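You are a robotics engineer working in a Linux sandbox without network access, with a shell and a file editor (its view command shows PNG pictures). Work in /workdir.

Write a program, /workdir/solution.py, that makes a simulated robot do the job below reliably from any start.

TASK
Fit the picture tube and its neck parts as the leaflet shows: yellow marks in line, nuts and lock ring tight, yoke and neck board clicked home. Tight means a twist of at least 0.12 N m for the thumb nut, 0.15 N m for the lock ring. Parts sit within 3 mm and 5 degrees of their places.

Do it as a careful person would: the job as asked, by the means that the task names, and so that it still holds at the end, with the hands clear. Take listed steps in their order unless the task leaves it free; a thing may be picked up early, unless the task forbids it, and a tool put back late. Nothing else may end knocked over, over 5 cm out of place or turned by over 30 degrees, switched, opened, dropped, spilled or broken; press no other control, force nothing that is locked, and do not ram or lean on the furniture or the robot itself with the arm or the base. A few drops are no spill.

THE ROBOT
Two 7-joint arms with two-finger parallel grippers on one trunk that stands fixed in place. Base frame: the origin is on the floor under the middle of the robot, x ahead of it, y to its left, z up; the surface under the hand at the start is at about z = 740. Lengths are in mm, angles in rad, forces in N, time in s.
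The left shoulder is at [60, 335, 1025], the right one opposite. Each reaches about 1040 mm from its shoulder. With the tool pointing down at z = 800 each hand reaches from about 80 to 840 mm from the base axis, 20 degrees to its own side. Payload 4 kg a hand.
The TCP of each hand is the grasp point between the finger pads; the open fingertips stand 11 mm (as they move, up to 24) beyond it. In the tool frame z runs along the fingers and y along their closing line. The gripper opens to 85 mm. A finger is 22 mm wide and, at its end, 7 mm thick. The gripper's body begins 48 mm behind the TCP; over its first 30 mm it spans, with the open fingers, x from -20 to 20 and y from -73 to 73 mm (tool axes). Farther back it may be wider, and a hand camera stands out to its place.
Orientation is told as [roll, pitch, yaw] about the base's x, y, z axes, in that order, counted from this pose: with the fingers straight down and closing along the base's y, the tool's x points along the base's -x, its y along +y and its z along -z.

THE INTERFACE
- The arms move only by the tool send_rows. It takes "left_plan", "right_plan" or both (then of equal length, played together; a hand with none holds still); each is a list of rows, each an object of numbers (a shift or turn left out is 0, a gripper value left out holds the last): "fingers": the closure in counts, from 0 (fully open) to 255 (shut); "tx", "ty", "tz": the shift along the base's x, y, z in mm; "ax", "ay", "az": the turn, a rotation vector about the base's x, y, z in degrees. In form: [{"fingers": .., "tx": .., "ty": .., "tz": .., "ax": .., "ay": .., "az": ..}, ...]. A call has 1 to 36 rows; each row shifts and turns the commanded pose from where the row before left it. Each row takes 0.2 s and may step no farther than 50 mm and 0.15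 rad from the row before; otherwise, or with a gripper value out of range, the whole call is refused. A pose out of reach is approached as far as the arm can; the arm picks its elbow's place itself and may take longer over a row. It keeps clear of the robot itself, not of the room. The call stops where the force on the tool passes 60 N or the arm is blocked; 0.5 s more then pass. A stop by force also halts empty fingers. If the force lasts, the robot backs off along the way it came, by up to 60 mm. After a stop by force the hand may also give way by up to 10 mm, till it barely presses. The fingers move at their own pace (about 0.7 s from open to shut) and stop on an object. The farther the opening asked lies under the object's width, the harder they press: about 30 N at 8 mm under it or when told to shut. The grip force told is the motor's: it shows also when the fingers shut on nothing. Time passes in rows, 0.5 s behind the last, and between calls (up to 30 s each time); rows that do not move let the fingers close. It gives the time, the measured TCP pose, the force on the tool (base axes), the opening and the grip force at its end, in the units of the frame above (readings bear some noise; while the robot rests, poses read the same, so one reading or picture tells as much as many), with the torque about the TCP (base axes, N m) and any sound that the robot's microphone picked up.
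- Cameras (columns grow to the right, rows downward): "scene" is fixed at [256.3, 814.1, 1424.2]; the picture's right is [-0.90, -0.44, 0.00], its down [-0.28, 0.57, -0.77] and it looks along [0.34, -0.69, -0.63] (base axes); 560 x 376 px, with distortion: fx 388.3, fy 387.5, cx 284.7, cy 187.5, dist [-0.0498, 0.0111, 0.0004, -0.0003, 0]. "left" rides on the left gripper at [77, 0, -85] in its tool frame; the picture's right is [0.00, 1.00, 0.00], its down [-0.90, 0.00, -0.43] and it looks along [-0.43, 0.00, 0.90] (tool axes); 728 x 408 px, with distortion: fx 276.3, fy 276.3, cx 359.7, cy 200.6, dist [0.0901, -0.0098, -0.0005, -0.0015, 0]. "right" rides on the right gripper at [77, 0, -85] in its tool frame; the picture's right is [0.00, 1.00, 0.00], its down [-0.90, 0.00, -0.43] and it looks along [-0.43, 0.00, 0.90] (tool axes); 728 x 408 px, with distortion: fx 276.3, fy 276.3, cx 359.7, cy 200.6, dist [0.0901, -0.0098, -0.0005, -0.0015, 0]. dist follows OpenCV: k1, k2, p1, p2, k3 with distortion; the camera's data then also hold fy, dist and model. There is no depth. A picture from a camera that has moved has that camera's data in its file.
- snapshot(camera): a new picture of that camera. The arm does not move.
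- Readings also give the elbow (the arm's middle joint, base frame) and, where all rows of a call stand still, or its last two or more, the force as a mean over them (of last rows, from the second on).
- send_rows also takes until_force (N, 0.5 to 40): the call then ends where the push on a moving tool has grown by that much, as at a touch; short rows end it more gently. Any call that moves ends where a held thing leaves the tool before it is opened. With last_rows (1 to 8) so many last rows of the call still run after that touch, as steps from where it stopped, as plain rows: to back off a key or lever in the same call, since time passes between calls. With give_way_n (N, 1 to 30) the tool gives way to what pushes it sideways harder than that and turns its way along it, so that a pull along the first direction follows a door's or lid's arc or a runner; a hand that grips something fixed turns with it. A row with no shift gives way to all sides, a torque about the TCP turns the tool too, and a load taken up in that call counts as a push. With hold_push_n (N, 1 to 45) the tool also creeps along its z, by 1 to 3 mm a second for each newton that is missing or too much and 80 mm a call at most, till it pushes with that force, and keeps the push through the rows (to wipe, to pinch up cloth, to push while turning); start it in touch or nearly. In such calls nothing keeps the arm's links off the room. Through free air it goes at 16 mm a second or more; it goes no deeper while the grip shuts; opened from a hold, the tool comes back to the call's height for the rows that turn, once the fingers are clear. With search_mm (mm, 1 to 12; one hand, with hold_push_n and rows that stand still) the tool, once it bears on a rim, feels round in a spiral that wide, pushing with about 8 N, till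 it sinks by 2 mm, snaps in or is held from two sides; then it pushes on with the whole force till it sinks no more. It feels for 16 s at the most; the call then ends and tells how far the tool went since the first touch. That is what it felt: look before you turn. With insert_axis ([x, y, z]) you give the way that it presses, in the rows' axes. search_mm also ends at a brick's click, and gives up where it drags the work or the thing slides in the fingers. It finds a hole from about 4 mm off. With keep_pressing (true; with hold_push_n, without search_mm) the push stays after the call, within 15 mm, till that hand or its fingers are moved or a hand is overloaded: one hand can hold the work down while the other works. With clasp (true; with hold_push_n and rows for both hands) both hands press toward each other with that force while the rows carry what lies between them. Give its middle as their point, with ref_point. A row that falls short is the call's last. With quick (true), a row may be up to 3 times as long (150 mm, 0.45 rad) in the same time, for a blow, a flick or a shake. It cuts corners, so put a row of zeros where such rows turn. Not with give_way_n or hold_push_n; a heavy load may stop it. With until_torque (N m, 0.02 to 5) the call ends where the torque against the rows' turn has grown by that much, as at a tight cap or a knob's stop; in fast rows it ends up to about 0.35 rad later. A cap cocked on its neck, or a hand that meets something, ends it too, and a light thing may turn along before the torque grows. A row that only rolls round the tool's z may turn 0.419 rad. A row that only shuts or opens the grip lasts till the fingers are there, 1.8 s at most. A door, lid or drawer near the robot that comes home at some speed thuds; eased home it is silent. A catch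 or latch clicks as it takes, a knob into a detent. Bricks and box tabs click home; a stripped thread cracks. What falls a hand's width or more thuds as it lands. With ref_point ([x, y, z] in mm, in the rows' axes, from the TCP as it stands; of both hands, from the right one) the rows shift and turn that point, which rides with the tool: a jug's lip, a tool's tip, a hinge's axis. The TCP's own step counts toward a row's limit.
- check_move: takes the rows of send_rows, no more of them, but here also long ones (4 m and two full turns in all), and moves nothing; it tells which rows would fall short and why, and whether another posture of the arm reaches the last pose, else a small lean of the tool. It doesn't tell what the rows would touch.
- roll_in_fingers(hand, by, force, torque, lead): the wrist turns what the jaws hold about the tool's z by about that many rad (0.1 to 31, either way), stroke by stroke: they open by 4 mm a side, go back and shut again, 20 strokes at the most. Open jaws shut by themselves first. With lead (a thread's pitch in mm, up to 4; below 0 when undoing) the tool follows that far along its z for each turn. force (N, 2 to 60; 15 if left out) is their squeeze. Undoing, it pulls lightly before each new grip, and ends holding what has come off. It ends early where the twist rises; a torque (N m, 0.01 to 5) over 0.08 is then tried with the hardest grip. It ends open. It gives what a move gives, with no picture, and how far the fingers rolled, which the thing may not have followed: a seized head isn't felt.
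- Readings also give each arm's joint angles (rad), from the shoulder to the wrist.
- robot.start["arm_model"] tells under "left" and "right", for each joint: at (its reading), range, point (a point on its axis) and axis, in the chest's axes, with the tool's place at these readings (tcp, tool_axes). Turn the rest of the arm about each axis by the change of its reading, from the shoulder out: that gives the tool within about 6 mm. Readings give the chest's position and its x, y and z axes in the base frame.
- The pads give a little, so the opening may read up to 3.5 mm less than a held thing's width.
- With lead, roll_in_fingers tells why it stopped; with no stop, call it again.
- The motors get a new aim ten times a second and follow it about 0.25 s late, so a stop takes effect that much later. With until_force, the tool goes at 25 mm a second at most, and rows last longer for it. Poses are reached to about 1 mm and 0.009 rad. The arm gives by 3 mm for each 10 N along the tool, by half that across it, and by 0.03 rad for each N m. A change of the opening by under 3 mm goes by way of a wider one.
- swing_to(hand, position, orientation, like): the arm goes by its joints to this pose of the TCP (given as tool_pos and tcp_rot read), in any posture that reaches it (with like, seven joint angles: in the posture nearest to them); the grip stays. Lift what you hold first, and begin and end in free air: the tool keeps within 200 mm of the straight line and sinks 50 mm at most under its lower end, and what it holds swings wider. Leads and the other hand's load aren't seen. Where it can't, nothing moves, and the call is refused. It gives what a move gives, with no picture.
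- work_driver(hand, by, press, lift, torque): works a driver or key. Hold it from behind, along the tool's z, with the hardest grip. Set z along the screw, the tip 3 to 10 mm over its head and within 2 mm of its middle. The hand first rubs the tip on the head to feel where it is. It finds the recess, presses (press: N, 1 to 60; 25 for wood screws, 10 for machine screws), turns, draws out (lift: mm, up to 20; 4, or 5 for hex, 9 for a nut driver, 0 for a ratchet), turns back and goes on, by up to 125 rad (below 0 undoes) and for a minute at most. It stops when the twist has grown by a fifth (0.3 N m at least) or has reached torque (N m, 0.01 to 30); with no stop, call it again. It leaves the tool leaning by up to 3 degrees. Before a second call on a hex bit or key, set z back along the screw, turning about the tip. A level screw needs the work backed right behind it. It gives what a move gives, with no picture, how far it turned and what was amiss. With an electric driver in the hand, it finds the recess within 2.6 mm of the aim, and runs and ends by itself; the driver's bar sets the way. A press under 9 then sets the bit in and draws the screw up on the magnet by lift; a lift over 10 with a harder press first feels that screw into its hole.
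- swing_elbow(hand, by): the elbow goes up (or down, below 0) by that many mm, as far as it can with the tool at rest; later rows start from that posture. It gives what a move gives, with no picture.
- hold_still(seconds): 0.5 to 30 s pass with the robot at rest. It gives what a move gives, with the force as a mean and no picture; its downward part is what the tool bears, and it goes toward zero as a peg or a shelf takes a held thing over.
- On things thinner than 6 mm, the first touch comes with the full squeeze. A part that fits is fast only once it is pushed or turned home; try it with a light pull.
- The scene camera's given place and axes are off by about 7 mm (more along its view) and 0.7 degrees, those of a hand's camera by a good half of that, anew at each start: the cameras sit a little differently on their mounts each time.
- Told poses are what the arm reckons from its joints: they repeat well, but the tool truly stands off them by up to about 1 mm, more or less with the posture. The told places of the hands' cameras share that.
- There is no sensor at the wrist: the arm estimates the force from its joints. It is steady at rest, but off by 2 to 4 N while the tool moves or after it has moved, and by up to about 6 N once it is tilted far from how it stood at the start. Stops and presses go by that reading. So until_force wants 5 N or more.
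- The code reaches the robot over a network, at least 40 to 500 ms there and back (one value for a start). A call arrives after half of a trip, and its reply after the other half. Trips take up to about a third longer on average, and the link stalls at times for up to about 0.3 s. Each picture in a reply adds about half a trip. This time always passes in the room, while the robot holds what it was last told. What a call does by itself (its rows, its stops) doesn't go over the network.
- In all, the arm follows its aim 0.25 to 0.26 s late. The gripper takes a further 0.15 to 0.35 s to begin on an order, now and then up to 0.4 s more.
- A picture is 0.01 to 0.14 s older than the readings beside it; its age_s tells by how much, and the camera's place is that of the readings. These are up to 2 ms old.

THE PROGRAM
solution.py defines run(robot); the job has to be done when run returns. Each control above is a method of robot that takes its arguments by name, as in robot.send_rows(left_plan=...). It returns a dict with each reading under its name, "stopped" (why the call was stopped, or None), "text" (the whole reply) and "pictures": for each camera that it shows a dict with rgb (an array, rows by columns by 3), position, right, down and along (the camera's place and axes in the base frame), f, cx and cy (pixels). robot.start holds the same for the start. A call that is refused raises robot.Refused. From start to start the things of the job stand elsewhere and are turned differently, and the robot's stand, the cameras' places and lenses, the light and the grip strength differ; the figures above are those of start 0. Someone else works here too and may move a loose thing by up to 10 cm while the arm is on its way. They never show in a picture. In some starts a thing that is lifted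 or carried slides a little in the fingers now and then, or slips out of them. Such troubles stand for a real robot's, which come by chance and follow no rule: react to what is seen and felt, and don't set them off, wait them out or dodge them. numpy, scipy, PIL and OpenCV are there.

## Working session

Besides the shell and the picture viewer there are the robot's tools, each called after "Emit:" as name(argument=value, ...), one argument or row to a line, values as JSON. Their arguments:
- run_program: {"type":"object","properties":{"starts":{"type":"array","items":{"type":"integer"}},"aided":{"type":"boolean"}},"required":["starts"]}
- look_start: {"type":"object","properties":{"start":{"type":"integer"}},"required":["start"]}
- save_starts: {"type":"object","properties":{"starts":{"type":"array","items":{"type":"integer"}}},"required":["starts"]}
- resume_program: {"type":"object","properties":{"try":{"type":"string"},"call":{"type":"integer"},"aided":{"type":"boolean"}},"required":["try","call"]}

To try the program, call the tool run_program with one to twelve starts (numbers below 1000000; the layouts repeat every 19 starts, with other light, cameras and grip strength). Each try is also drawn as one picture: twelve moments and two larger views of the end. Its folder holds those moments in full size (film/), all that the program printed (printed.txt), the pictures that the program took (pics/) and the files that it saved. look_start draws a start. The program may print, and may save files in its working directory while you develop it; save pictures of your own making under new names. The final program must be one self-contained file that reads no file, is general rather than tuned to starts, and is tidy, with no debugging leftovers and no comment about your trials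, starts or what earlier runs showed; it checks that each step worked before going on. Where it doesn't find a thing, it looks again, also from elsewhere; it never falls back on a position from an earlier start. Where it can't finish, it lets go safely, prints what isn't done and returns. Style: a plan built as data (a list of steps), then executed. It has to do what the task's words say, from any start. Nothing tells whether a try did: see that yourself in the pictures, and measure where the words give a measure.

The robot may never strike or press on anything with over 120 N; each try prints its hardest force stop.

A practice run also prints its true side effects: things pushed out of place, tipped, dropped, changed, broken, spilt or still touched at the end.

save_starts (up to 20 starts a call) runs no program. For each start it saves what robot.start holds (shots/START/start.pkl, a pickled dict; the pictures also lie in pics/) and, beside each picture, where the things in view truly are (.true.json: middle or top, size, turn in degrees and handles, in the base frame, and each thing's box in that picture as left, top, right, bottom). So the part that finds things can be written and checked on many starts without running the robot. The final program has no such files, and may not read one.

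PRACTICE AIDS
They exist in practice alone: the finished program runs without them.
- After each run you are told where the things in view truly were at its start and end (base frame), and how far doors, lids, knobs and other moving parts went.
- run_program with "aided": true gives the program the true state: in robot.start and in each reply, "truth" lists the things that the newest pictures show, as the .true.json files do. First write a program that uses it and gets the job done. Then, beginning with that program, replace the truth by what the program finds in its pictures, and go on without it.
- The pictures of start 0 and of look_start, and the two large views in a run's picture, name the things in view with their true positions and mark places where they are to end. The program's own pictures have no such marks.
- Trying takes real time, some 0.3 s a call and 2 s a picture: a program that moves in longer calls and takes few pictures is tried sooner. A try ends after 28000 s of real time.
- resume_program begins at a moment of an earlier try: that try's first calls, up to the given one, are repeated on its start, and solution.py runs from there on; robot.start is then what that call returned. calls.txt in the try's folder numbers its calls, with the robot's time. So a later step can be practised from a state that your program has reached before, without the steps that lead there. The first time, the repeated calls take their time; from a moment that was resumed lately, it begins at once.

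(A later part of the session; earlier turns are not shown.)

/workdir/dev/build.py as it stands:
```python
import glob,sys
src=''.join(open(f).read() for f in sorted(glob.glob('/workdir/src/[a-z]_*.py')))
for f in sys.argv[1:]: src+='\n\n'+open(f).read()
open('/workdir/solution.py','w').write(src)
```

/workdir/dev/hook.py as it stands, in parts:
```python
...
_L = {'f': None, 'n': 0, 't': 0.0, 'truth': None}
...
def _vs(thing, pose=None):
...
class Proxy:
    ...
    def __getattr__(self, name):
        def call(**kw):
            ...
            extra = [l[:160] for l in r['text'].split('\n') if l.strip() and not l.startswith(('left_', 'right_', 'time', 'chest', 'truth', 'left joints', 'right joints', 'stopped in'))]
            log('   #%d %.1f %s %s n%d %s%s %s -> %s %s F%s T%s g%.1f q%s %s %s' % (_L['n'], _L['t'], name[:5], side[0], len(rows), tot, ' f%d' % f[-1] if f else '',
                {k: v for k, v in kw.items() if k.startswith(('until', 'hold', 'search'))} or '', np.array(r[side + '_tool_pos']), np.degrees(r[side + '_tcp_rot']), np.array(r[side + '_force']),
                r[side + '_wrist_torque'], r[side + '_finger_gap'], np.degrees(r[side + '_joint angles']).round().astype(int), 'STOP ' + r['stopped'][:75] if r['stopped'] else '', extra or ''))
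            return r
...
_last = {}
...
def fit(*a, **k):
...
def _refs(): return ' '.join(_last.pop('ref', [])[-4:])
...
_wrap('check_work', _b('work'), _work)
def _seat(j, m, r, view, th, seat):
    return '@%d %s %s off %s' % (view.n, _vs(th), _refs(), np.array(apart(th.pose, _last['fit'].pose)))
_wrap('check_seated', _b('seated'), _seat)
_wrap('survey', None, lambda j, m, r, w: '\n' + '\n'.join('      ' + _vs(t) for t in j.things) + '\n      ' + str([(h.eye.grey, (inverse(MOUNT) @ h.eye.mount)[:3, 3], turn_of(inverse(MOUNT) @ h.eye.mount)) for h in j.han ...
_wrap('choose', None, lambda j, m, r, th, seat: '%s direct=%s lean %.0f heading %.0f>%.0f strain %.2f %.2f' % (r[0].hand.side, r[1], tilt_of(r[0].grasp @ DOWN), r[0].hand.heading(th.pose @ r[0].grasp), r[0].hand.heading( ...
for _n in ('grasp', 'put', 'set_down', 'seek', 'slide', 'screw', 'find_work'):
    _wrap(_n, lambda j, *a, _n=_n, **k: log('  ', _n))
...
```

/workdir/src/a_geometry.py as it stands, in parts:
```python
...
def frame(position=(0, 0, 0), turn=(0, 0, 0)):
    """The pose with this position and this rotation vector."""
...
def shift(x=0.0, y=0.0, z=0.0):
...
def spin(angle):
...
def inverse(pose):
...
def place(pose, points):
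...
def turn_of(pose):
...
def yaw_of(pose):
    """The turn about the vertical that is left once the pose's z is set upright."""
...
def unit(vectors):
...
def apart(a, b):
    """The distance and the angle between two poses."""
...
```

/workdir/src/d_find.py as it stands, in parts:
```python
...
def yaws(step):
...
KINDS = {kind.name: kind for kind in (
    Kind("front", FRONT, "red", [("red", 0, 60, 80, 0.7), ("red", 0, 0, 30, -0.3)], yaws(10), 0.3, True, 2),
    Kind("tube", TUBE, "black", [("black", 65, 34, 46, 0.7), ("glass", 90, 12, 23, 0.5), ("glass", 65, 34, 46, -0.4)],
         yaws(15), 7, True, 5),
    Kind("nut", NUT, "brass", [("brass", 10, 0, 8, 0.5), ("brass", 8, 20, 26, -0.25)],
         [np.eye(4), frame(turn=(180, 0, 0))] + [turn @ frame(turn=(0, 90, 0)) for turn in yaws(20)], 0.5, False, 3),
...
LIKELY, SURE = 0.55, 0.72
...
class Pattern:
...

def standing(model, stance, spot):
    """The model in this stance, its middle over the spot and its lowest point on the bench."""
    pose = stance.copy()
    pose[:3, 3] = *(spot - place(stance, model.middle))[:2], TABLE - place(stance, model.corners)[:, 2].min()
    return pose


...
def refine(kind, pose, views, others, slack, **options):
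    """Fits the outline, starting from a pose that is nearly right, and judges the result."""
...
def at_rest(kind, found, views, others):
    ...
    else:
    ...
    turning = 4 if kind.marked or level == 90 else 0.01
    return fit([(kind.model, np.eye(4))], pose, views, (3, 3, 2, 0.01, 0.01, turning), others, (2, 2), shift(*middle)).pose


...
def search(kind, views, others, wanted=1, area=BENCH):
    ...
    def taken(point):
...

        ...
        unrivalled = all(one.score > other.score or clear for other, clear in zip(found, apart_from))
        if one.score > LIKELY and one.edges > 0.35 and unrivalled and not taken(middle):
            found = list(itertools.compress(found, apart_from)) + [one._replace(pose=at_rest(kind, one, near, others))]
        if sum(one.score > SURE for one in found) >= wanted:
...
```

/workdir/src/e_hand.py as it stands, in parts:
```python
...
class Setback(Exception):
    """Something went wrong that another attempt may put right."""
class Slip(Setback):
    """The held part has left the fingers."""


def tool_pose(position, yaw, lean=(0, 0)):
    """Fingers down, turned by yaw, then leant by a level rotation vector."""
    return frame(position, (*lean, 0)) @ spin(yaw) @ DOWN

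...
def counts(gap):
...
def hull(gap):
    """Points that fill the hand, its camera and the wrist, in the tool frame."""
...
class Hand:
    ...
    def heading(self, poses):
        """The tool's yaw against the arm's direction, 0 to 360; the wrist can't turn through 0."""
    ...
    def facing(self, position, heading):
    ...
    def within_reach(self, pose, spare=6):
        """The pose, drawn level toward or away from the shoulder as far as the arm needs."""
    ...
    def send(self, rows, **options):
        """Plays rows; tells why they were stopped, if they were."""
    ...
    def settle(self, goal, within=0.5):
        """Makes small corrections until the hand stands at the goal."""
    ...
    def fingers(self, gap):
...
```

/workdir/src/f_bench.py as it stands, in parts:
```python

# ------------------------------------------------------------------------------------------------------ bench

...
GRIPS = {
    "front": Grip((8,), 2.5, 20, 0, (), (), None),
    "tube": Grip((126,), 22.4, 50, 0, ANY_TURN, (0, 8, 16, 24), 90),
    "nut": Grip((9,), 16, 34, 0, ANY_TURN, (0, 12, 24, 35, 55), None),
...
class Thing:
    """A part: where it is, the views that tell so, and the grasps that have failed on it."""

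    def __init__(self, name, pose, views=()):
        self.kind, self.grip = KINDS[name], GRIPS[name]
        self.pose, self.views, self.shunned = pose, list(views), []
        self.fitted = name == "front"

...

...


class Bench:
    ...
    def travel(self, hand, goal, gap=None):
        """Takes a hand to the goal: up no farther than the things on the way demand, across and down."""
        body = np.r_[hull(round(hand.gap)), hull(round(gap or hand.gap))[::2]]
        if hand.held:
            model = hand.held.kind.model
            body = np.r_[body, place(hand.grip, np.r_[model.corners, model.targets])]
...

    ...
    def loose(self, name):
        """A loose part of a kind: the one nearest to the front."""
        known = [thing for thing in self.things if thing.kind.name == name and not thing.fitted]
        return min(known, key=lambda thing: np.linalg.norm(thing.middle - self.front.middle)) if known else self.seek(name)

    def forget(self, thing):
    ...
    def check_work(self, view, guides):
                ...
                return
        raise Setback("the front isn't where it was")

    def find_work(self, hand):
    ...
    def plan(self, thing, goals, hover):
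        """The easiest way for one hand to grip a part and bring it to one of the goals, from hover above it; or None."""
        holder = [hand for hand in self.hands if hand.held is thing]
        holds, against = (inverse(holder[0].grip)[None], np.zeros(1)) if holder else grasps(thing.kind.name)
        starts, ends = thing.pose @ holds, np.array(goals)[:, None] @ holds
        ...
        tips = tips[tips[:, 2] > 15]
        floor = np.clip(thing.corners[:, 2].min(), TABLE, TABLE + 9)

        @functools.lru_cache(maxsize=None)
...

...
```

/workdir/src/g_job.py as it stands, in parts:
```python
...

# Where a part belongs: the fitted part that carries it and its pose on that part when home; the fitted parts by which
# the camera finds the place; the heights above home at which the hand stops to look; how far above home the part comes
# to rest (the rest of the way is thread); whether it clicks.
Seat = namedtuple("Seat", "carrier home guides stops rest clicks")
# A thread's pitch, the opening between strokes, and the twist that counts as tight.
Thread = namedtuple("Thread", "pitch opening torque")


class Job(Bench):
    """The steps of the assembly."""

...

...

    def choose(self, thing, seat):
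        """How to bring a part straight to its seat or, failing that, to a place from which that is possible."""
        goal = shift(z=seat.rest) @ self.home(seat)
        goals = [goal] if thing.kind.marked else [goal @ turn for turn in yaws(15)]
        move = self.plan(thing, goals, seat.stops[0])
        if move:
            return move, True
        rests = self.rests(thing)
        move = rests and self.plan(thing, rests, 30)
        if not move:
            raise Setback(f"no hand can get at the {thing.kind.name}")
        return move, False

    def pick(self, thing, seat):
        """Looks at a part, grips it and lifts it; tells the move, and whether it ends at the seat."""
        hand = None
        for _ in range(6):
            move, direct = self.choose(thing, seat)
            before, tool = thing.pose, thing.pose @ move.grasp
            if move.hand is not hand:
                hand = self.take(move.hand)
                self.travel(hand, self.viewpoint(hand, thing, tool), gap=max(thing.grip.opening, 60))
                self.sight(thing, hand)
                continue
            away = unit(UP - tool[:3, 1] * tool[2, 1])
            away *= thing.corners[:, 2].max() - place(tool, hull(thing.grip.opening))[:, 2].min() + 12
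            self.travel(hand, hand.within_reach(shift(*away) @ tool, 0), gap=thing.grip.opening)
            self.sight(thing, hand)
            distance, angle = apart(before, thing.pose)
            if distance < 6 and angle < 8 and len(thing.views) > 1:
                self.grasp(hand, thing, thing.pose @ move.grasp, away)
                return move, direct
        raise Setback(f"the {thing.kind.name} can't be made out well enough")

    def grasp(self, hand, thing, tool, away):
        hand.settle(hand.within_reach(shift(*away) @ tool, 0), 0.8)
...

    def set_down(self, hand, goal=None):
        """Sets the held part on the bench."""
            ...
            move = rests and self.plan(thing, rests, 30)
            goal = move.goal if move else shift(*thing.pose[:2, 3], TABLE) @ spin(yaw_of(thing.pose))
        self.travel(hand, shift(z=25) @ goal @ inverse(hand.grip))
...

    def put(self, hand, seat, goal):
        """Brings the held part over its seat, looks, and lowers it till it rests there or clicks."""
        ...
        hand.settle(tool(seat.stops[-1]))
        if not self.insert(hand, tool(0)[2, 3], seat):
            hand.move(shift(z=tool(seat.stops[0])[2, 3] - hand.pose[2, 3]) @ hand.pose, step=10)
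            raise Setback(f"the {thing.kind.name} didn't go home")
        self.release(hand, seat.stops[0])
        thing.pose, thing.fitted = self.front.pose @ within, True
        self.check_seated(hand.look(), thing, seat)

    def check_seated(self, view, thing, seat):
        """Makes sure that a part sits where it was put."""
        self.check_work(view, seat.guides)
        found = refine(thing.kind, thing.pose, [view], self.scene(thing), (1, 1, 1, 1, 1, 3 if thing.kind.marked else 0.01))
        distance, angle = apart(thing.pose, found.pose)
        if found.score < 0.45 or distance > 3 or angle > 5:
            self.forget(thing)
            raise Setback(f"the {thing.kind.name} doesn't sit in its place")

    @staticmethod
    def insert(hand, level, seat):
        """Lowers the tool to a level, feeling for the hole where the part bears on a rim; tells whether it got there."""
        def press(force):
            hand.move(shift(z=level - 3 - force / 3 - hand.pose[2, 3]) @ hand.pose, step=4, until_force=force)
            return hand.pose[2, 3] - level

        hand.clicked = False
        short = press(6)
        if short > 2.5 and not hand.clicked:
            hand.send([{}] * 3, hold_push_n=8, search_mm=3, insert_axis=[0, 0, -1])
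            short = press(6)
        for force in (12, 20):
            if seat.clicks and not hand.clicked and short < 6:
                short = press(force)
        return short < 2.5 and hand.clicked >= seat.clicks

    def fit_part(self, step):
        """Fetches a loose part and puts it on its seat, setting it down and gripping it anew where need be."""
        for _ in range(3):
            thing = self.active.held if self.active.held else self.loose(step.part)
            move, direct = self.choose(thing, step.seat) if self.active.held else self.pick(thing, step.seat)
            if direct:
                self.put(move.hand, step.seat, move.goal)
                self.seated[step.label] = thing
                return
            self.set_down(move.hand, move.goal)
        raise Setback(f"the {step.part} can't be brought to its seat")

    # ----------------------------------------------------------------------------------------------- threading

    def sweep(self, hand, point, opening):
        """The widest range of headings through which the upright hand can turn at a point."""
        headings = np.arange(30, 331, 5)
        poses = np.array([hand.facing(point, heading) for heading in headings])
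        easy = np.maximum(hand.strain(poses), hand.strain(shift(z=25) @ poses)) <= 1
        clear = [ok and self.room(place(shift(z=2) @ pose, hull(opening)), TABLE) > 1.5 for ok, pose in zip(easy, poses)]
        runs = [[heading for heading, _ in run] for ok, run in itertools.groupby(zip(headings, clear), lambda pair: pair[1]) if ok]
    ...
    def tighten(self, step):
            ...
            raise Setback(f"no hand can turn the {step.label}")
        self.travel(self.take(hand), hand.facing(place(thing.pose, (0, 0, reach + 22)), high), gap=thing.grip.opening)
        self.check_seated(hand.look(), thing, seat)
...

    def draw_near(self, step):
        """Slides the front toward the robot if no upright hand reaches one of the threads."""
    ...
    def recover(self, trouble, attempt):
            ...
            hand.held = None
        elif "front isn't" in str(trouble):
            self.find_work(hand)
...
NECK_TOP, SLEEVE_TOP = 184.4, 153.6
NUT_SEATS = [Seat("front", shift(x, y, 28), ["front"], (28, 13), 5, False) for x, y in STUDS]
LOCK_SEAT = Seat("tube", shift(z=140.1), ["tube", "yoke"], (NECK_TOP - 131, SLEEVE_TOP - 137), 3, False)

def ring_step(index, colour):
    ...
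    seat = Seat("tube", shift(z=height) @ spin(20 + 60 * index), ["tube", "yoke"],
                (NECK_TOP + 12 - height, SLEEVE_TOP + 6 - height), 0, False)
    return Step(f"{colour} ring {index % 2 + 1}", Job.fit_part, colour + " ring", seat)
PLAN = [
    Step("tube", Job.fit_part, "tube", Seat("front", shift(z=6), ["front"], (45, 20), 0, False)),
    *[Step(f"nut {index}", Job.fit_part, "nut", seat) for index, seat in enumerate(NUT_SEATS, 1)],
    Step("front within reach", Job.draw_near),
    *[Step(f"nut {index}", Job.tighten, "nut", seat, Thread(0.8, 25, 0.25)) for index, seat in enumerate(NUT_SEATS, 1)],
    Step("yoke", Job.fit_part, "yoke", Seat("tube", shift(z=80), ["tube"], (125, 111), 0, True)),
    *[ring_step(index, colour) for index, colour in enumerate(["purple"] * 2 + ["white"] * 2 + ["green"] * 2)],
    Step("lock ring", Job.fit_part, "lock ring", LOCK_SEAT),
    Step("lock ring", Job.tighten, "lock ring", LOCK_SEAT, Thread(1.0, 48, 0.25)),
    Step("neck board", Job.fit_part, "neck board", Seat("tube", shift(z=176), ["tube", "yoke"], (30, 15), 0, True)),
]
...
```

```bash
cd /workdir && cut -c1-220 runs/013_start4/printed.txt | tail -40; tail -12 runs/012_start4/printed.txt | cut -c1-200
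```

```text
   TRUTH {'name': 'television front', 'centre': [520.0, 30.0, 760.0], 'yaw': -89.0, 'tilt': 0, 'foot_top_z': [740.0, 779.0]}
   TRUTH {'name': 'deflection yoke', 'centre': [519.0, 55.0, 863.0], 'yaw': -88.0, 'tilt': 0, 'foot_top_z': [826.0, 900.0]}
   TRUTH {'name': 'lock ring', 'centre': [519.0, 55.0, 894.0], 'yaw': -156.0, 'tilt': 0, 'foot_top_z': [888.0, 900.0]}
back t 229.3 [518.7  54.2 912.4] [ 0.4   0.   -0.11] F [-0.4  0.6  1.7] T [-0.09, -0.05, -0.06] gap 48.0 0.1 stop None ["right joints allow a turn about the tool's z of: [5.934, -1.222]"]
turn -281 t 234.7 [518.4  54.3 911.5] [ 0.   -0.11 79.47] F [ 0.  -3.8  3.5] T [0.27, 0.02, -0.01] gap 39.7 25.4 stop None ["right joints allow a turn about the tool's z of: [1.222, -5.934]"]
   TRUTH {'name': 'television front', 'centre': [520.0, 30.0, 760.0], 'yaw': -89.0, 'tilt': 0, 'foot_top_z': [740.0, 779.0]}
   TRUTH {'name': 'deflection yoke', 'centre': [519.0, 55.0, 863.0], 'yaw': -88.0, 'tilt': 0, 'foot_top_z': [826.0, 900.0]}
   TRUTH {'name': 'lock ring', 'centre': [519.0, 55.0, 893.0], 'yaw': -77.0, 'tilt': 0, 'foot_top_z': [887.0, 899.0]}
back t 240.5 [518.1  54.1 911. ] [ 0.29  0.23 -0.23] F [ 2.6 -0.3 -0.5] T [0.17, 0.28, -0.06] gap 47.7 0.1 stop None ["right joints allow a turn about the tool's z of: [5.934, -1.222]"]
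turn -257 t 245.8 [518.8  54.1 909.9] [ -0.11   0.11 103.48] F [ 2.7 -0.2  0.2] T [0.11, 0.01, -0.42] gap 38.7 25.8 stop stopped in row 15 (right hand): the torque grew by the amount asked; the commanded pose is now the 
   TRUTH {'name': 'television front', 'centre': [520.0, 30.0, 760.0], 'yaw': -89.0, 'tilt': 0, 'foot_top_z': [740.0, 779.0]}
   TRUTH {'name': 'deflection yoke', 'centre': [519.0, 55.0, 863.0], 'yaw': -88.0, 'tilt': 0, 'foot_top_z': [826.0, 900.0]}
   TRUTH {'name': 'lock ring', 'centre': [519.0, 55.0, 892.0], 'yaw': 28.0, 'tilt': 0, 'foot_top_z': [886.0, 898.0]}
still t 247.5 [518.8  54.1 910. ] [  0.11   0.11 103.93] F [ 2.68 -1.36 -0.74] T [0.24, -0.08, -0.28] gap 38.7 25.6 stop None ["right joints allow a turn about the tool's z of: [1.571, -5.411]"]
more t 248.4 [518.5  54.5 910. ] [  0.     0.   100.21] F [ 1.8 -2.3  0.9] T [0.24, 0.03, 0.38] gap 38.7 25.1 stop None ["right joints allow a turn about the tool's z of: [1.571, -5.585]"]
more t 249.4 [518.8  54.5 910. ] [ 0.    0.   95.28] F [ 1.4 -1.3 -0.2] T [0.06, 0.13, 0.44] gap 38.7 25.6 stop None ["right joints allow a turn about the tool's z of: [1.396, -5.585]"]
more t 250.3 [519.3  54.7 909.7] [-0.06  0.   90.41] F [ 4.9 -0.2 -0.1] T [0.24, 0.3, 0.4] gap 38.7 26.0 stop None ["right joints allow a turn about the tool's z of: [1.396, -5.76]"]
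more t 251.2 [519.3  54.8 909.7] [-0.23 -0.11 85.31] F [3.7 1.2 0.5] T [-0.05, 0.13, 0.48] gap 38.7 25.8 stop None ["right joints allow a turn about the tool's z of: [1.222, -5.76]"]
more t 252.2 [519.5  54.4 909.7] [-0.29 -0.29 80.39] F [ 3.6 -0.9 -1. ] T [0.23, 0.13, 0.61] gap 39.0 27.8 stop None ["right joints allow a turn about the tool's z of: [1.222, -5.934]"]
more t 253.6 [519.6  54.1 909.7] [-0.11 -0.11 75.  ] F [ 2.1 -0.5  0.2] T [0.28, -0.25, 0.19] gap 39.7 25.6 stop None ["right joints allow a turn about the tool's z of: [1.047, -5.934]"]
   TRUTH {'name': 'television front', 'centre': [520.0, 30.0, 760.0], 'yaw': -89.0, 'tilt': 0, 'foot_top_z': [740.0, 779.0]}
   TRUTH {'name': 'purple magnet ring', 'centre': [521.0, 51.0, 864.0], 'yaw': -68.0, 'tilt': 0, 'foot_top_z': [862.0, 866.0]}
   TRUTH {'name': 'purple magnet ring', 'centre': [524.0, 54.0, 868.0], 'yaw': -10.0, 'tilt': 0, 'foot_top_z': [866.0, 870.0]}
   TRUTH {'name': 'white magnet ring', 'centre': [523.0, 58.0, 872.0], 'yaw': 52.0, 'tilt': 0, 'foot_top_z': [870.0, 874.0]}
   TRUTH {'name': 'white magnet ring', 'centre': [518.0, 59.0, 876.0], 'yaw': 111.0, 'tilt': 0, 'foot_top_z': [874.0, 878.0]}
   TRUTH {'name': 'green magnet ring', 'centre': [517.0, 51.0, 884.0], 'yaw': -127.0, 'tilt': 0, 'foot_top_z': [882.0, 886.0]}
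   TRUTH {'name': 'green magnet ring', 'centre': [515.0, 56.0, 880.0], 'yaw': 171.0, 'tilt': 0, 'foot_top_z': [878.0, 882.0]}
   TRUTH {'name': 'deflection yoke', 'centre': [520.0, 55.0, 863.0], 'yaw': -89.0, 'tilt': 0, 'foot_top_z': [826.0, 900.0]}
   TRUTH {'name': 'lock ring', 'centre': [520.0, 55.0, 892.0], 'yaw': 10.0, 'tilt': 0, 'foot_top_z': [886.0, 898.0]}
open t 255.3 [518.4  54.  909.9] [-0.17 -0.11 74.43] F [ 1.07 -0.27  0.2 ] T [0.24, -0.02, -0.15] gap 48.0 0.0 stop None ["right joints allow a turn about the tool's z of: [1.047, -5.934]"]
roll t 268.3 [519.5  54.2 910.3] [-0.29 -0.23 74.2 ] F [ 0.62 -0.63 -0.16] T [0.13, 0.05, -0.07] gap 58.9 0.1 stop the twist at the wrist rose to the torque asked for ['fingers rolled: 0.0', 'strokes: 2', 'stopped: the t
   TRUTH {'name': 'television front', 'centre': [520.0, 30.0, 760.0], 'yaw': -89.0, 'tilt': 0, 'foot_top_z': [740.0, 779.0]}
   TRUTH {'name': 'purple magnet ring', 'centre': [521.0, 51.0, 864.0], 'yaw': -66.0, 'tilt': 0, 'foot_top_z': [862.0, 866.0]}
   TRUTH {'name': 'purple magnet ring', 'centre': [524.0, 54.0, 868.0], 'yaw': -8.0, 'tilt': 0, 'foot_top_z': [866.0, 870.0]}
   TRUTH {'name': 'white magnet ring', 'centre': [523.0, 58.0, 872.0], 'yaw': 53.0, 'tilt': 0, 'foot_top_z': [870.0, 874.0]}
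   TRUTH {'name': 'white magnet ring', 'centre': [518.0, 59.0, 876.0], 'yaw': 113.0, 'tilt': 0, 'foot_top_z': [874.0, 878.0]}
   TRUTH {'name': 'green magnet ring', 'centre': [517.0, 51.0, 884.0], 'yaw': -126.0, 'tilt': 0, 'foot_top_z': [882.0, 886.0]}
   TRUTH {'name': 'green magnet ring', 'centre': [515.0, 55.0, 880.0], 'yaw': 173.0, 'tilt': 0, 'foot_top_z': [878.0, 882.0]}
   TRUTH {'name': 'deflection yoke', 'centre': [520.0, 55.0, 863.0], 'yaw': -87.0, 'tilt': 0, 'foot_top_z': [826.0, 900.0]}
   TRUTH {'name': 'lock ring', 'centre': [520.0, 55.0, 892.0], 'yaw': 11.0, 'tilt': 0, 'foot_top_z': [886.0, 898.0]}
down t 182.0 [518.   54.8 904.3] [   0.17    0.29 -169.31] F [ 0.4 -0.7  5.1] T [0.1, -0.02, -0.05] gap 40.6 29.4 stop None ["right joints allow a turn about the tool's z of: [2.967, -4.014]"]
   TRUTH {'name': 'purple magnet ring', 'centre': [521.0, 52.0, 864.0], 'yaw': -67.0, 'tilt': 0, 'foot_top_z': [862.0, 866.0]}
   TRUTH {'name': 'purple magnet ring', 'centre': [524.0, 54.0, 868.0], 'yaw': -9.0, 'tilt': 0, 'foot_top_z': [866.0, 870.0]}
   TRUTH {'name': 'white magnet ring', 'centre': [523.0, 59.0, 872.0], 'yaw': 52.0, 'tilt': 0, 'foot_top_z': [870.0, 874.0]}
   TRUTH {'name': 'white magnet ring', 'centre': [518.0, 59.0, 876.0], 'yaw': 112.0, 'tilt': 0, 'foot_top_z': [874.0, 878.0]}
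   TRUTH {'name': 'green magnet ring', 'centre': [517.0, 52.0, 884.0], 'yaw': -127.0, 'tilt': 0, 'foot_top_z': [882.0, 886.0]}
   TRUTH {'name': 'green magnet ring', 'centre': [515.0, 56.0, 880.0], 'yaw': 172.0, 'tilt': 0, 'foot_top_z': [878.0, 882.0]}
shut t 192.6 [649.9 -45.7 765.8] [   0.17    0.11 -150.11] F [-0.36  0.28 -1.43] T [0.02, 0.06, -0.16] gap 38.7 43.8 stop None ["right joints allow a turn about the tool's z of: [3.491, -3.491]"]
   TRUTH {'name': 'lock ring', 'centre': [518.0, 56.0, 950.0], 'yaw': 43.0, 'tilt': 0, 'foot_top_z': [944.0, 956.0]}
low t 198.9 [519.9  54.5 928.4] [   0.17    0.11 -150.11] F [ 0.8  0.1 -0.2] T [-0.13, 0.13, -0.07] gap 38.7 44.0 stop None ["right joints allow a turn about the tool's z of: [3.142, -3.665]"]
down t 202.2 [518.2  54.5 914.7] [   0.29    0.11 -150.11] F [0.4 0.6 1.5] T [-0.03, 0.1, 0.02] gap 38.7 43.1 stop stopped in row 11 (right hand): the force on the tool changed by as much as was asked
   TRUTH {'name': 'lock ring', 'centre': [519.0, 55.0, 895.0], 'yaw': 43.0, 'tilt': 0, 'foot_top_z': [889.0, 901.0]}
```

```bash
cd /workdir && python3 - <<'EOF'
import re
def sub(path, old, new):
    s=open(path).read()
    assert s.count(old)==1, (path, old[:60], s.count(old))
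    open(path,'w').write(s.replace(old,new))

# --- finding
sub('src/d_find.py', '''    return fit([(kind.model, np.eye(4))], pose, views, (3, 3, 2, 0.01, 0.01, turning), others, (2, 2), shift(*middle)).pose
''', '''    pose = fit([(kind.model, np.eye(4))], pose, views, (3, 3, 2, 0.01, 0.01, turning), others, (2, 2), shift(*middle)).pose
    return shift(z=max(0, -foot_height(kind.model, pose))) @ pose
''')
sub('src/d_find.py', '''def standing(model, stance, spot):
    """The model in this stance, its middle over the spot and its lowest point on the bench."""
    pose = stance.copy()
    pose[:3, 3] = *(spot - place(stance, model.middle))[:2], TABLE - place(stance, model.corners)[:, 2].min()
    return pose
''', '''def foot_height(model, pose):
    """How far the model's lowest point is above the bench."""
    return place(pose, model.corners)[:, 2].min() - TABLE


def standing(model, stance, spot):
    """The model in this stance, its middle over the spot and its lowest point on the bench."""
    return shift(*(spot - place(stance, model.middle))[:2], -foot_height(model, stance)) @ stance
''')
sub('src/d_find.py', '''        if one.score > LIKELY and one.edges > 0.35 and unrivalled and not taken(middle):
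''', '''        plausible = one.score > LIKELY and one.edges > 0.35 and -12 < foot_height(kind.model, one.pose) < 28
        if plausible and unrivalled and not taken(middle):
''')

# --- hands
sub('src/e_hand.py', '''    """The held part has left the fingers."""
''', '''    """The held part has left the fingers."""


class Astray(Setback):
    """The front isn't where it was."""
''')

# --- bench
sub('src/f_bench.py', '''    """A part: where it is, the views that tell so, and the grasps that have failed on it."""

    def __init__(self, name, pose, views=()):
        self.kind, self.grip = KINDS[name], GRIPS[name]
        self.pose, self.views, self.shunned = pose, list(views), []
''', '''    """A part: where it is, the views that tell so, the grasps that have failed on it and the tries to pick it up."""

    def __init__(self, name, pose):
        self.kind, self.grip = KINDS[name], GRIPS[name]
        self.pose, self.views, self.shunned, self.tries = pose, [], [], 0
''')
sub('src/f_bench.py', '''        """Takes a hand to the goal: up no farther than the things on the way demand, across and down."""
''', '''        """Takes a hand to the goal: up no farther than the things on the way demand, across and down."""
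        if gap is None and max(apart(hand.pose, goal)) < 4:
            return
''')
sub('src/f_bench.py', '''        """A loose part of a kind: the one nearest to the front."""
        known = [thing for thing in self.things if thing.kind.name == name and not thing.fitted]
        return min(known, key=lambda thing: np.linalg.norm(thing.middle - self.front.middle)) if known else self.seek(name)
''', '''        """A loose part of a kind: of those that have given least trouble, the one nearest to the front."""
        known = [thing for thing in self.things if thing.kind.name == name and not thing.fitted]
        known.sort(key=lambda thing: (thing.tries, np.linalg.norm(thing.middle - self.front.middle)))
        return known[0] if known else self.seek(name)
''')
sub('src/f_bench.py', '''        raise Setback("the front isn't where it was")
''', '''        raise Astray("the front isn't where it was")
''')
sub('src/f_bench.py', '''        floor = np.clip(thing.corners[:, 2].min(), TABLE, TABLE + 9)
''', '''        floor = TABLE + np.clip(foot_height(thing.kind.model, thing.pose), 0, 9)
''')

# --- job
s=open('src/g_job.py').read()
def between(a,b,new):
    global s
    i=s.index(a); j=s.index(b,i)
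    s=s[:i]+new+s[j:]
between('# Where a part belongs', 'class Job', '''# Where a part belongs: the fitted part that carries it and its pose on that part when home; the fitted parts by which
# the camera finds the place; the heights above home at which the hand stops to look; how far above home the part comes
# to rest (the rest of the way is thread); whether it clicks; whether it can still be turned there.
Seat = namedtuple("Seat", "carrier home guides stops rest clicks swivels", defaults=(0, False, False))
# A thread's pitch, the opening between strokes, the twist that ends a stroke, and the short stroke that tries the part.
Thread = namedtuple("Thread", "pitch opening torque trial")


''')
between('    def choose(', '    def grasp(', '''    def choose(self, thing, seat):
        """The move that brings a part to its seat or, failing that, to a better place; and whether it is the former."""
        goal = shift(z=seat.rest) @ self.home(seat)
        goals = [goal] if thing.kind.marked else [goal @ turn for turn in yaws(15)]
        move = self.plan(thing, goals, seat.stops[0])
        return (move, True) if move else (self.plan(thing, self.rests(thing), 30), False)

    def pick(self, thing, seat):
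        """Looks at a part, grips it and lifts it; tells the move, and whether it ends at the seat."""
        hand, thing.tries = None, thing.tries + 1
        for _ in range(6):
            move, direct = self.choose(thing, seat)
            if hand and not move:
                raise Setback(f"no hand can get at the {thing.kind.name}")
            best = move.hand if move else max(self.hands, key=lambda hand: thing.middle[1] * hand.outward)
            before, tool = thing.pose, thing.pose @ move.grasp if move else best.pose
            if best is not hand:
                hand = self.take(best)
                self.travel(hand, self.viewpoint(hand, thing, tool), gap=max(thing.grip.opening, 60))
                self.sight(thing, hand)
                continue
            away = unit(UP - tool[:3, 1] * tool[2, 1])
            away *= thing.corners[:, 2].max() - place(tool, hull(thing.grip.opening))[:, 2].min() + 12
            self.travel(hand, hand.within_reach(shift(*away) @ tool, 0), gap=thing.grip.opening)
            self.sight(thing, hand)
            distance, angle = apart(before, thing.pose)
            if distance < 6 and angle < 8 and len(thing.views) > 1:
                self.grasp(hand, thing, thing.pose @ move.grasp, away)
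                thing.tries = 0
                return move, direct
        raise Setback(f"the {thing.kind.name} can't be made out well enough")

''')
between('''            rests = self.rests(thing)
            move = rests and''', '''            goal = move.goal if''', '''            move = self.plan(thing, self.rests(thing), 30)
''')
between('''        if not self.insert(hand''', '''    @staticmethod''', '''        if not self.insert(hand, tool(0)[2, 3], seat):
            held_back = hand.move(shift(z=tool(seat.stops[0])[2, 3] - hand.pose[2, 3]) @ hand.pose, step=4, until_force=12)
            if not held_back:
                raise Setback(f"the {thing.kind.name} didn't go home")
        self.release(hand, seat.stops[0])
        thing.pose, thing.fitted = self.front.pose @ within, True

    def check_seated(self, hand, thing, seat):
        """Makes sure that a part sits in its place, looking from other sides if in doubt; tells how far it is turned."""
        slack = (1, 1, 1, 1, 1, 3 if thing.kind.marked else 0.01)
        for look in range(3):
            if look:
                self.travel(hand, self.viewpoint(hand, thing, hand.pose))
            view = hand.look()
            self.check_work(view, seat.guides)
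            fits = {turn: refine(thing.kind, thing.pose @ spin(turn), [view], self.scene(thing), slack, pivot=thing.pose)
                    for turn in ((0, -12, 12) if seat.swivels else (0,))}
            found = fits[max(fits, key=lambda turn: fits[turn].score - abs(turn) / 400)]
            turned = yaw_of(inverse(thing.pose) @ found.pose) * seat.swivels
            distance, angle = apart(thing.pose @ spin(turned), found.pose)
            if found.score > 0.45 and distance < 3 and angle < 5:
                return turned
        self.forget(thing)
        raise Setback(f"the {thing.kind.name} doesn't sit in its place")

    def straighten(self, hand, thing, seat, turned):
        """Grips a part on its seat as it was held before, and turns it back."""
        tool = thing.pose @ spin(turned) @ inverse(hand.grip)
        self.travel(hand, shift(z=12) @ tool, gap=thing.grip.opening)
        hand.settle(shift(z=12) @ tool)
        if not hand.move(shift(z=1) @ tool, step=4, until_force=7):
            hand.fingers(thing.grip.squeeze)
            hand.move(thing.pose @ spin(-turned) @ inverse(thing.pose) @ hand.pose, turn=3)
            hand.fingers(thing.grip.opening)
        hand.move(hand.within_reach(shift(z=seat.stops[0]) @ hand.pose, 0), step=25)

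''')
between('    def fit_part(', '    # ------------------------------------------------------------------------------------'[:20], '''    def fit_part(self, step):
        """Fetches a loose part and puts it on its seat, setting it down and gripping it anew where need be."""
        for _ in range(5):
            hand, thing = self.active, self.seated.get(step.label)
            if thing in self.things:
                turned = self.check_seated(hand, thing, step.seat)
                if abs(turned) < 2.5:
                    return
                self.straighten(hand, thing, step.seat, turned)
                continue
            thing = hand.held or self.loose(step.part)
            move, direct = self.choose(thing, step.seat) if hand.held else self.pick(thing, step.seat)
            if direct:
                self.put(move.hand, step.seat, move.goal)
                self.seated[step.label] = thing
            else:
                self.set_down(self.active, move and move.goal)
        raise Setback(f"the {step.part} can't be brought to its seat")

''')
between('''        self.travel(self.take(hand), hand.facing(place(thing.pose, (0, 0, reach + 22))''', '    def draw_near', '''
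        def above():
            return hand.facing(place(thing.pose, (0, 0, reach + 22)), high)

        self.travel(self.take(hand), above(), gap=thing.grip.opening)
        self.check_seated(hand, thing, seat)
        self.travel(hand, above())
        hand.settle(above())
        if hand.move(shift(z=-22) @ hand.pose, step=5, until_force=8):
            hand.move(shift(z=22) @ hand.pose)
            raise Setback(f"the fingers can't get round the {step.label}")
        try:
            self.screw(hand, thing, seat, thread, high - low)
        finally:
            hand.fingers(thing.grip.opening)
            hand.move(hand.within_reach(shift(z=25) @ hand.pose, 0), step=15)
        self.check_seated(hand, thing, seat)

    def screw(self, hand, thing, seat, thread, sweep):
        """Turns a part down in long strokes, then tries it in short ones until it has resisted twice in short order.

        It resists when its twist stops the hand, or when it stands still and its corners force the shut fingers apart.
        """
        def turning(angle, pace, lead=0.0):
            rows = int(np.ceil(abs(angle) / pace))
            return [{"az": angle / rows, "tz": lead * angle / rows / 360} for _ in range(rows)]

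        def to_go():
            return (thing.pose[2, 3] - self.home(seat)[2, 3]) / thread.pitch * 360

        high, resisted, narrowest = hand.heading(hand.pose), np.inf, np.inf
        while to_go() > -720:
            trying = resisted - to_go() < 70 or to_go() < -30
            angle = thread.trial if trying else min(sweep, to_go() + 45)
            pace = 4 if trying else 10 if to_go() < angle + 100 else 22
            back = high - hand.heading(hand.pose)
            if back + angle < sweep + 3:
                hand.fingers(thread.opening)
            else:
                hand.send([{"fingers": counts(thread.opening)}] + turning(back, 24))
                narrowest = np.inf
            start = hand.heading(hand.pose)
            stopped = hand.send([{"fingers": counts(thing.grip.squeeze)}] + turning(-angle, pace, thread.pitch * (to_go() > 0)),
                                until_torque=thread.torque)
            if abs(hand.gap - thing.grip.width) > 3:
                raise Setback(f"the {thing.kind.name} isn't in the fingers")
            thing.pose = shift(z=(hand.heading(hand.pose) - start) / 360 * thread.pitch) @ thing.pose
            if stopped or (trying and hand.gap > narrowest + 0.62):
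                if resisted - to_go() < 70:
                    break
                resisted, narrowest = to_go(), hand.gap
            narrowest = min(narrowest, hand.gap)
        if to_go() > 720:
            raise Setback(f"the {thing.kind.name} binds before it is down")
        tight = to_go() > -720
        thing.pose[2, 3] = self.home(seat)[2, 3]
        if not tight:
            raise Setback(f"the {thing.kind.name} turns without getting tight")

''')
s=s.replace('''        elif "front isn't" in str(trouble):''','''        elif isinstance(trouble, Astray):''')
s=s.replace('''NUT_SEATS = [Seat("front", shift(x, y, 28), ["front"], (28, 13), 5, False) for x, y in STUDS]''','''NUT_SEATS = [Seat("front", shift(x, y, 28), ["front"], (28, 13), rest=5) for x, y in STUDS]''')
s=s.replace("SLEEVE_TOP - 137), 3, False)","SLEEVE_TOP - 137), rest=3)").replace("SLEEVE_TOP + 6 - height), 0, False)","SLEEVE_TOP + 6 - height), swivels=True)")
s=s.replace("(45, 20), 0, False)","(45, 20))").replace("(125, 111), 0, True)","(125, 111), clicks=True)").replace("(30, 15), 0, True)","(30, 15), clicks=True)")
s=s.replace("Thread(0.8, 25, 0.25)","Thread(0.8, 25, 0.25, 11)").replace("Thread(1.0, 48, 0.25)","Thread(1.0, 48, 0.25, 8)")
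open('src/g_job.py','w').write(s)
sub('src/f_bench.py', '''        holder = [hand for hand in self.hands if hand.held is thing]
''', '''        if not goals:
            return None
        holder = [hand for hand in self.hands if hand.held is thing]
''')

# --- hook
sub('dev/hook.py', '''def _seat(j, m, r, view, th, seat):
    return '@%d %s %s off %s' % (view.n, _vs(th), _refs(), np.array(apart(th.pose, _last['fit'].pose)))''', '''def _seat(j, m, r, hand, th, seat):
    return '@%d %s %s off %s turned %.1f' % (_L['n'], _vs(th), _refs(), np.array(apart(th.pose, _last['fit'].pose)), r)''')
sub('dev/hook.py', "lambda j, m, r, th, seat: '%s direct", "lambda j, m, r, th, seat: r[0] and '%s direct")
sub('dev/hook.py', "'screw', 'find_work')", "'screw', 'find_work', 'straighten')")
sub('dev/hook.py', "g%.1f q%s", "g%.1f/%.0f q%s")
sub('dev/hook.py', "r[side + '_finger_gap'], np", "r[side + '_finger_gap'], r[side + '_grip_force'], np")
EOF
sed -n '/def fit_part/,/def sweep/p' src/g_job.py; cat dev/tp.py | head -60; cat dev/rep.py; python3 dev/build.py && python3 -m pyflakes solution.py
```

```text
    def fit_part(self, step):
        """Fetches a loose part and puts it on its seat, setting it down and gripping it anew where need be."""
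        for _ in range(5):
            hand, thing = self.active, self.seated.get(step.label)
            if thing in self.things:
                turned = self.check_seated(hand, thing, step.seat)
                if abs(turned) < 2.5:
                    return
                self.straighten(hand, thing, step.seat, turned)
                continue
            thing = hand.held or self.loose(step.part)
            move, direct = self.choose(thing, step.seat) if hand.held else self.pick(thing, step.seat)
            if direct:
                self.put(move.hand, step.seat, move.goal)
                self.seated[step.label] = thing
            else:
                self.set_down(self.active, move and move.goal)
        raise Setback(f"the {step.part} can't be brought to its seat")

    # ----------------------------------------------------------------------------------------------- threading

    def sweep(self, hand, point, opening):
exec(open('/workdir/dev/data.py').read())
TN={'television front':'front','picture tube':'tube','thumb nut':'nut','deflection yoke':'yoke','lock ring':'lock ring','neck board':'neck board',**{c+' magnet ring':c+' ring' for c in RINGS}}
class R: pass
def mock(s):
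    r=R(); r.start=pickle.load(open(f'/workdir/shots/{s}/start.pkl','rb'))
    th={}
    for c in ['scene','left','right']:
        for t in json.load(open(f'/workdir/shots/{s}/pics/000_{c}.true.json'))['things']: th[(t['name'],tuple(t['centre']))]=t
    job=Job(r); job.active=job.hands[0]
    for t in th.values():
        if t['name'] not in TN: continue
        p=true_pose(t)
        if t['name']=='thumb nut' and t['tilt']>45:
            p=shift(*t['centre'][:2],747.6)@spin(t['yaw'])@frame(turn=(0,90,0))@shift(z=-9)
        job.things.append(Thing(TN[t['name']],p))
    def bare(views,under_front=False):
        places = np.dstack(np.meshgrid(np.arange(250, 880, 5.0), np.arange(-500, 500, 5.0), [TABLE]))
        free=(places[...,0]>300)&(places[...,0]<800)
        beyond = abs(place(inverse(job.front.pose), places) - FRONT.middle) - np.ptp(FRONT.corners, axis=0) / 2
        free[beyond[..., :2].max(axis=2) < 20] = under_front
        for thing in job.resting(*job.fitted()):
            free &= np.linalg.norm((places - thing.middle)[..., :2], axis=2) > thing.kind.model.radius
        return places, 5 * cv2.distanceTransform(free.astype(np.uint8), cv2.DIST_L2, 5)
    job.bare=bare
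    return job
def desc(job,th,m):
    st=th.pose@m.grasp; en=m.goal@m.grasp
    return '%s ln%.0f h%.0f>%.0f s%.2f/%.2f'%(m.hand.side[0],tilt_of(m.grasp@DOWN),m.hand.heading(st),m.hand.heading(en),m.hand.strain(st),m.hand.strain(en))
if __name__=='__main__':
  for s in map(int,sys.argv[1].split(',')):
    job=mock(s); print('---',s,'front',job.front.pose[:2,3],'%.0f'%yaw_of(job.front.pose))
    for step in PLAN:
        t0=time.time(); o=[]
        try:
            if step.action is Job.fit_part:
                if not [t for t in job.things if t.kind.name==step.part and not t.fitted]: print('  ',step.label,'missing'); continue
                th=job.loose(step.part); o.append(str(th.middle.round()))
                for k in range(3):
                    m,d=job.choose(th,step.seat); o.append(desc(job,th,m)); job.active=m.hand; th.pose=m.goal
                    if d: th.fitted=True; job.seated[step.label]=th; break
                    o.append('VIA %s'%m.goal[:2,3])
                else: o.append('FAIL')
            elif step.action is Job.tighten:
                if step.label not in job.seated: continue
                th=job.seated[step.label]; reach = th.grip.heights[0] + finger_tip(th.grip.width)
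                o=[str({h.side[0]:tuple(map(int,job.sweep(h, place(th.pose, (0, 0, reach)), step.thread.opening))) for h in job.hands})]
            else:
                job.travel=lambda *a,**k:None
                for h in job.hands: h.look=lambda:None
                job.slide=lambda by:(o.append('SLIDE %s'%by),job.move_work(shift(*by)))
                job.draw_near(step)
        except Setback as e: o.append('SETBACK '+str(e))
        if len(sys.argv)>2 or any(k in ' '.join(o) for k in('VIA','FAIL','SETB','SLIDE','{')) or time.time()-t0>3: print('  ',step.label,' '.join(o),'%.1fs'%(time.time()-t0),flush=True)
exec(open('/workdir/dev/lib.py').read())
class _R: pass
def picture(run,n,side):
    shots=[int(l.split()[0]) for l in open(run+'/calls.txt') if 'snapshot' in l]
    files=sorted((f[:-5] for f in glob.glob(run+'/pics/*.json') if '/000_' not in f and 'true' not in f),key=lambda f:int(f.split('/')[-1].split('_')[0]))
    assert len(files)==len(shots),(len(files),len(shots))
    f=files[shots.index(n)]; assert f.endswith(side)
    p=json.load(open(f+'.json')); p['rgb']=cv2.imread(f+'.png')[:,:,::-1].copy(); return p
def states(run): return pickle.load(open(run+'/states.pkl','rb'))
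def restore(run,st):
    job=Job.__new__(Job); job.hands=[]; job.missed=np.array([550.,0,740])
    for side,h in zip(('right','left'),st['hands']):
        H=Hand.__new__(Hand); H.side=side; H.eye=Eye(); H.eye.mount=h['mount'].copy(); H.eye.grey=h['grey']; H.pose=h['pose']; H.gap=h['gap']; H.joints=h['joints']; H.grip=h['grip']; H.shoulder=h['shoulder']; H.sense=h['sense']; H.outward=np.sign(H.shoulder[1]); H.held=None; job.hands.append(H)
    cache={}
    def view(n,side,gap):
        if n not in cache:
            cache[n]=View(job.hands[side=='left'].eye,picture(run,n,side),gap); cache[n].n=n
        return cache[n]
    job.view=view; job.things=[]
    for name,pose,fitted,vs,sh in st['things']:
        t=Thing(name,pose.copy(),[view(*v) for v in vs]); t.fitted=fitted; t.shunned=list(sh); job.things.append(t)
    for H,h in zip(job.hands,st['hands']):
        if h['held'] is not None: H.held=job.things[h['held']]
    job.active=job.hands[st['active']]; job.overview=[view(*v) for v in st['overview']]; job.seated={k:job.things[v] for k,v in st['seated'].items() if v is not None}
    return job
def at(run,n,tag):
    """job and view for the picture n"""
    for st in states(run):
        if st['tag']==tag and st['n']==(n-1 if tag=='sight' else n):
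            job=restore(run,st); h=job.active; v=job.view(n,h.side,h.gap); h.look=lambda:v
            return job,v,[job.things[a] if tag=='sight' and i==0 else a for i,a in enumerate(st['args'])]
python3.13: No module named pyflakes
```

```bash
cd /workdir && python3 - <<'EOF'
s=open('src/g_job.py').read()
def between(a,b,new):
    global s
    i=s.index(a); j=s.index(b,i)
    s=s[:i]+new+s[j:]
between('    def set_down(', '    def put(', '''    def set_down(self, hand, move=None):
        """Sets the held part on the bench: upright if the arm can do that, else as it is, else just where it is."""
        thing, model = hand.held, hand.held.kind.model
        if not move:
            self.scene()
            rests = self.rests(thing)
            as_it_is = [standing(model, frame(turn=turn_of(thing.pose)), rest[:3, 3]) for rest in rests[::12]]
            move = self.plan(thing, rests, 30) or self.plan(thing, as_it_is, 30)
        if move:
            self.travel(hand, shift(z=25) @ move.goal @ inverse(hand.grip))
        hand.move(shift(z=-4 - foot_height(model, hand.pose @ hand.grip)) @ hand.pose, step=3, until_force=6)
        self.release(hand, np.ptp(model.corners[:, 2]) - thing.grip.heights[0] + 15)
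        thing.pose = shift(z=max(0, -foot_height(model, thing.pose))) @ thing.pose

''')
s=s.replace("self.set_down(self.active, move and move.goal)","self.set_down(self.active, move)")
open('src/g_job.py','w').write(s)
r=open('dev/rep.py').read().replace("t=Thing(name,pose.copy(),[view(*v) for v in vs]);","t=Thing(name,pose.copy()); t.views=[view(*v) for v in vs];")
open('dev/rep.py','w').write(r)
EOF
python3 dev/build.py && python3 dev/tp.py 1,3,6 && python3 dev/build.py dev/hook.py
```

```text
--- 1 front [738.55  12.02] 68
   front within reach SLIDE [-110.   90.    0.] 0.0s
   nut 1 {'r': (0, 0), 'l': (145, 330)} 0.6s
   nut 2 {'r': (30, 235), 'l': (30, 290)} 1.0s
   nut 3 {'r': (0, 0), 'l': (70, 330)} 0.5s
   nut 4 {'r': (195, 330), 'l': (30, 215)} 1.0s
   lock ring {'r': (0, 0), 'l': (30, 330)} 0.4s
--- 3 front [625.28 -11.85] 91
   nut 1 {'r': (115, 330), 'l': (180, 330)} 1.1s
   nut 2 {'r': (30, 265), 'l': (0, 0)} 0.5s
   nut 3 {'r': (0, 0), 'l': (100, 330)} 0.5s
   nut 4 {'r': (30, 185), 'l': (30, 250)} 1.0s
   lock ring {'r': (30, 330), 'l': (30, 330)} 0.7s
   neck board [780. -63. 754.] r ln15 h135>102 s0.64/0.09 VIA [435. -40.] r ln0 h292>152 s0.06/0.46 0.2s
--- 6 front [ 427.15 -131.82] 93
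   nut 2 [356.  99. 748.] r ln55 h213>300 s0.22/0.60 VIA [405. 140.] r ln0 h141>137 s0.00/0.00 0.3s
   nut 1 {'r': (115, 330), 'l': (30, 160)} 1.1s
   nut 2 {'r': (30, 270), 'l': (30, 330)} 1.0s
   nut 3 {'r': (45, 330), 'l': (120, 330)} 1.1s
   nut 4 {'r': (30, 190), 'l': (30, 270)} 1.0s
   lock ring {'r': (30, 330), 'l': (30, 330)} 0.7s
```

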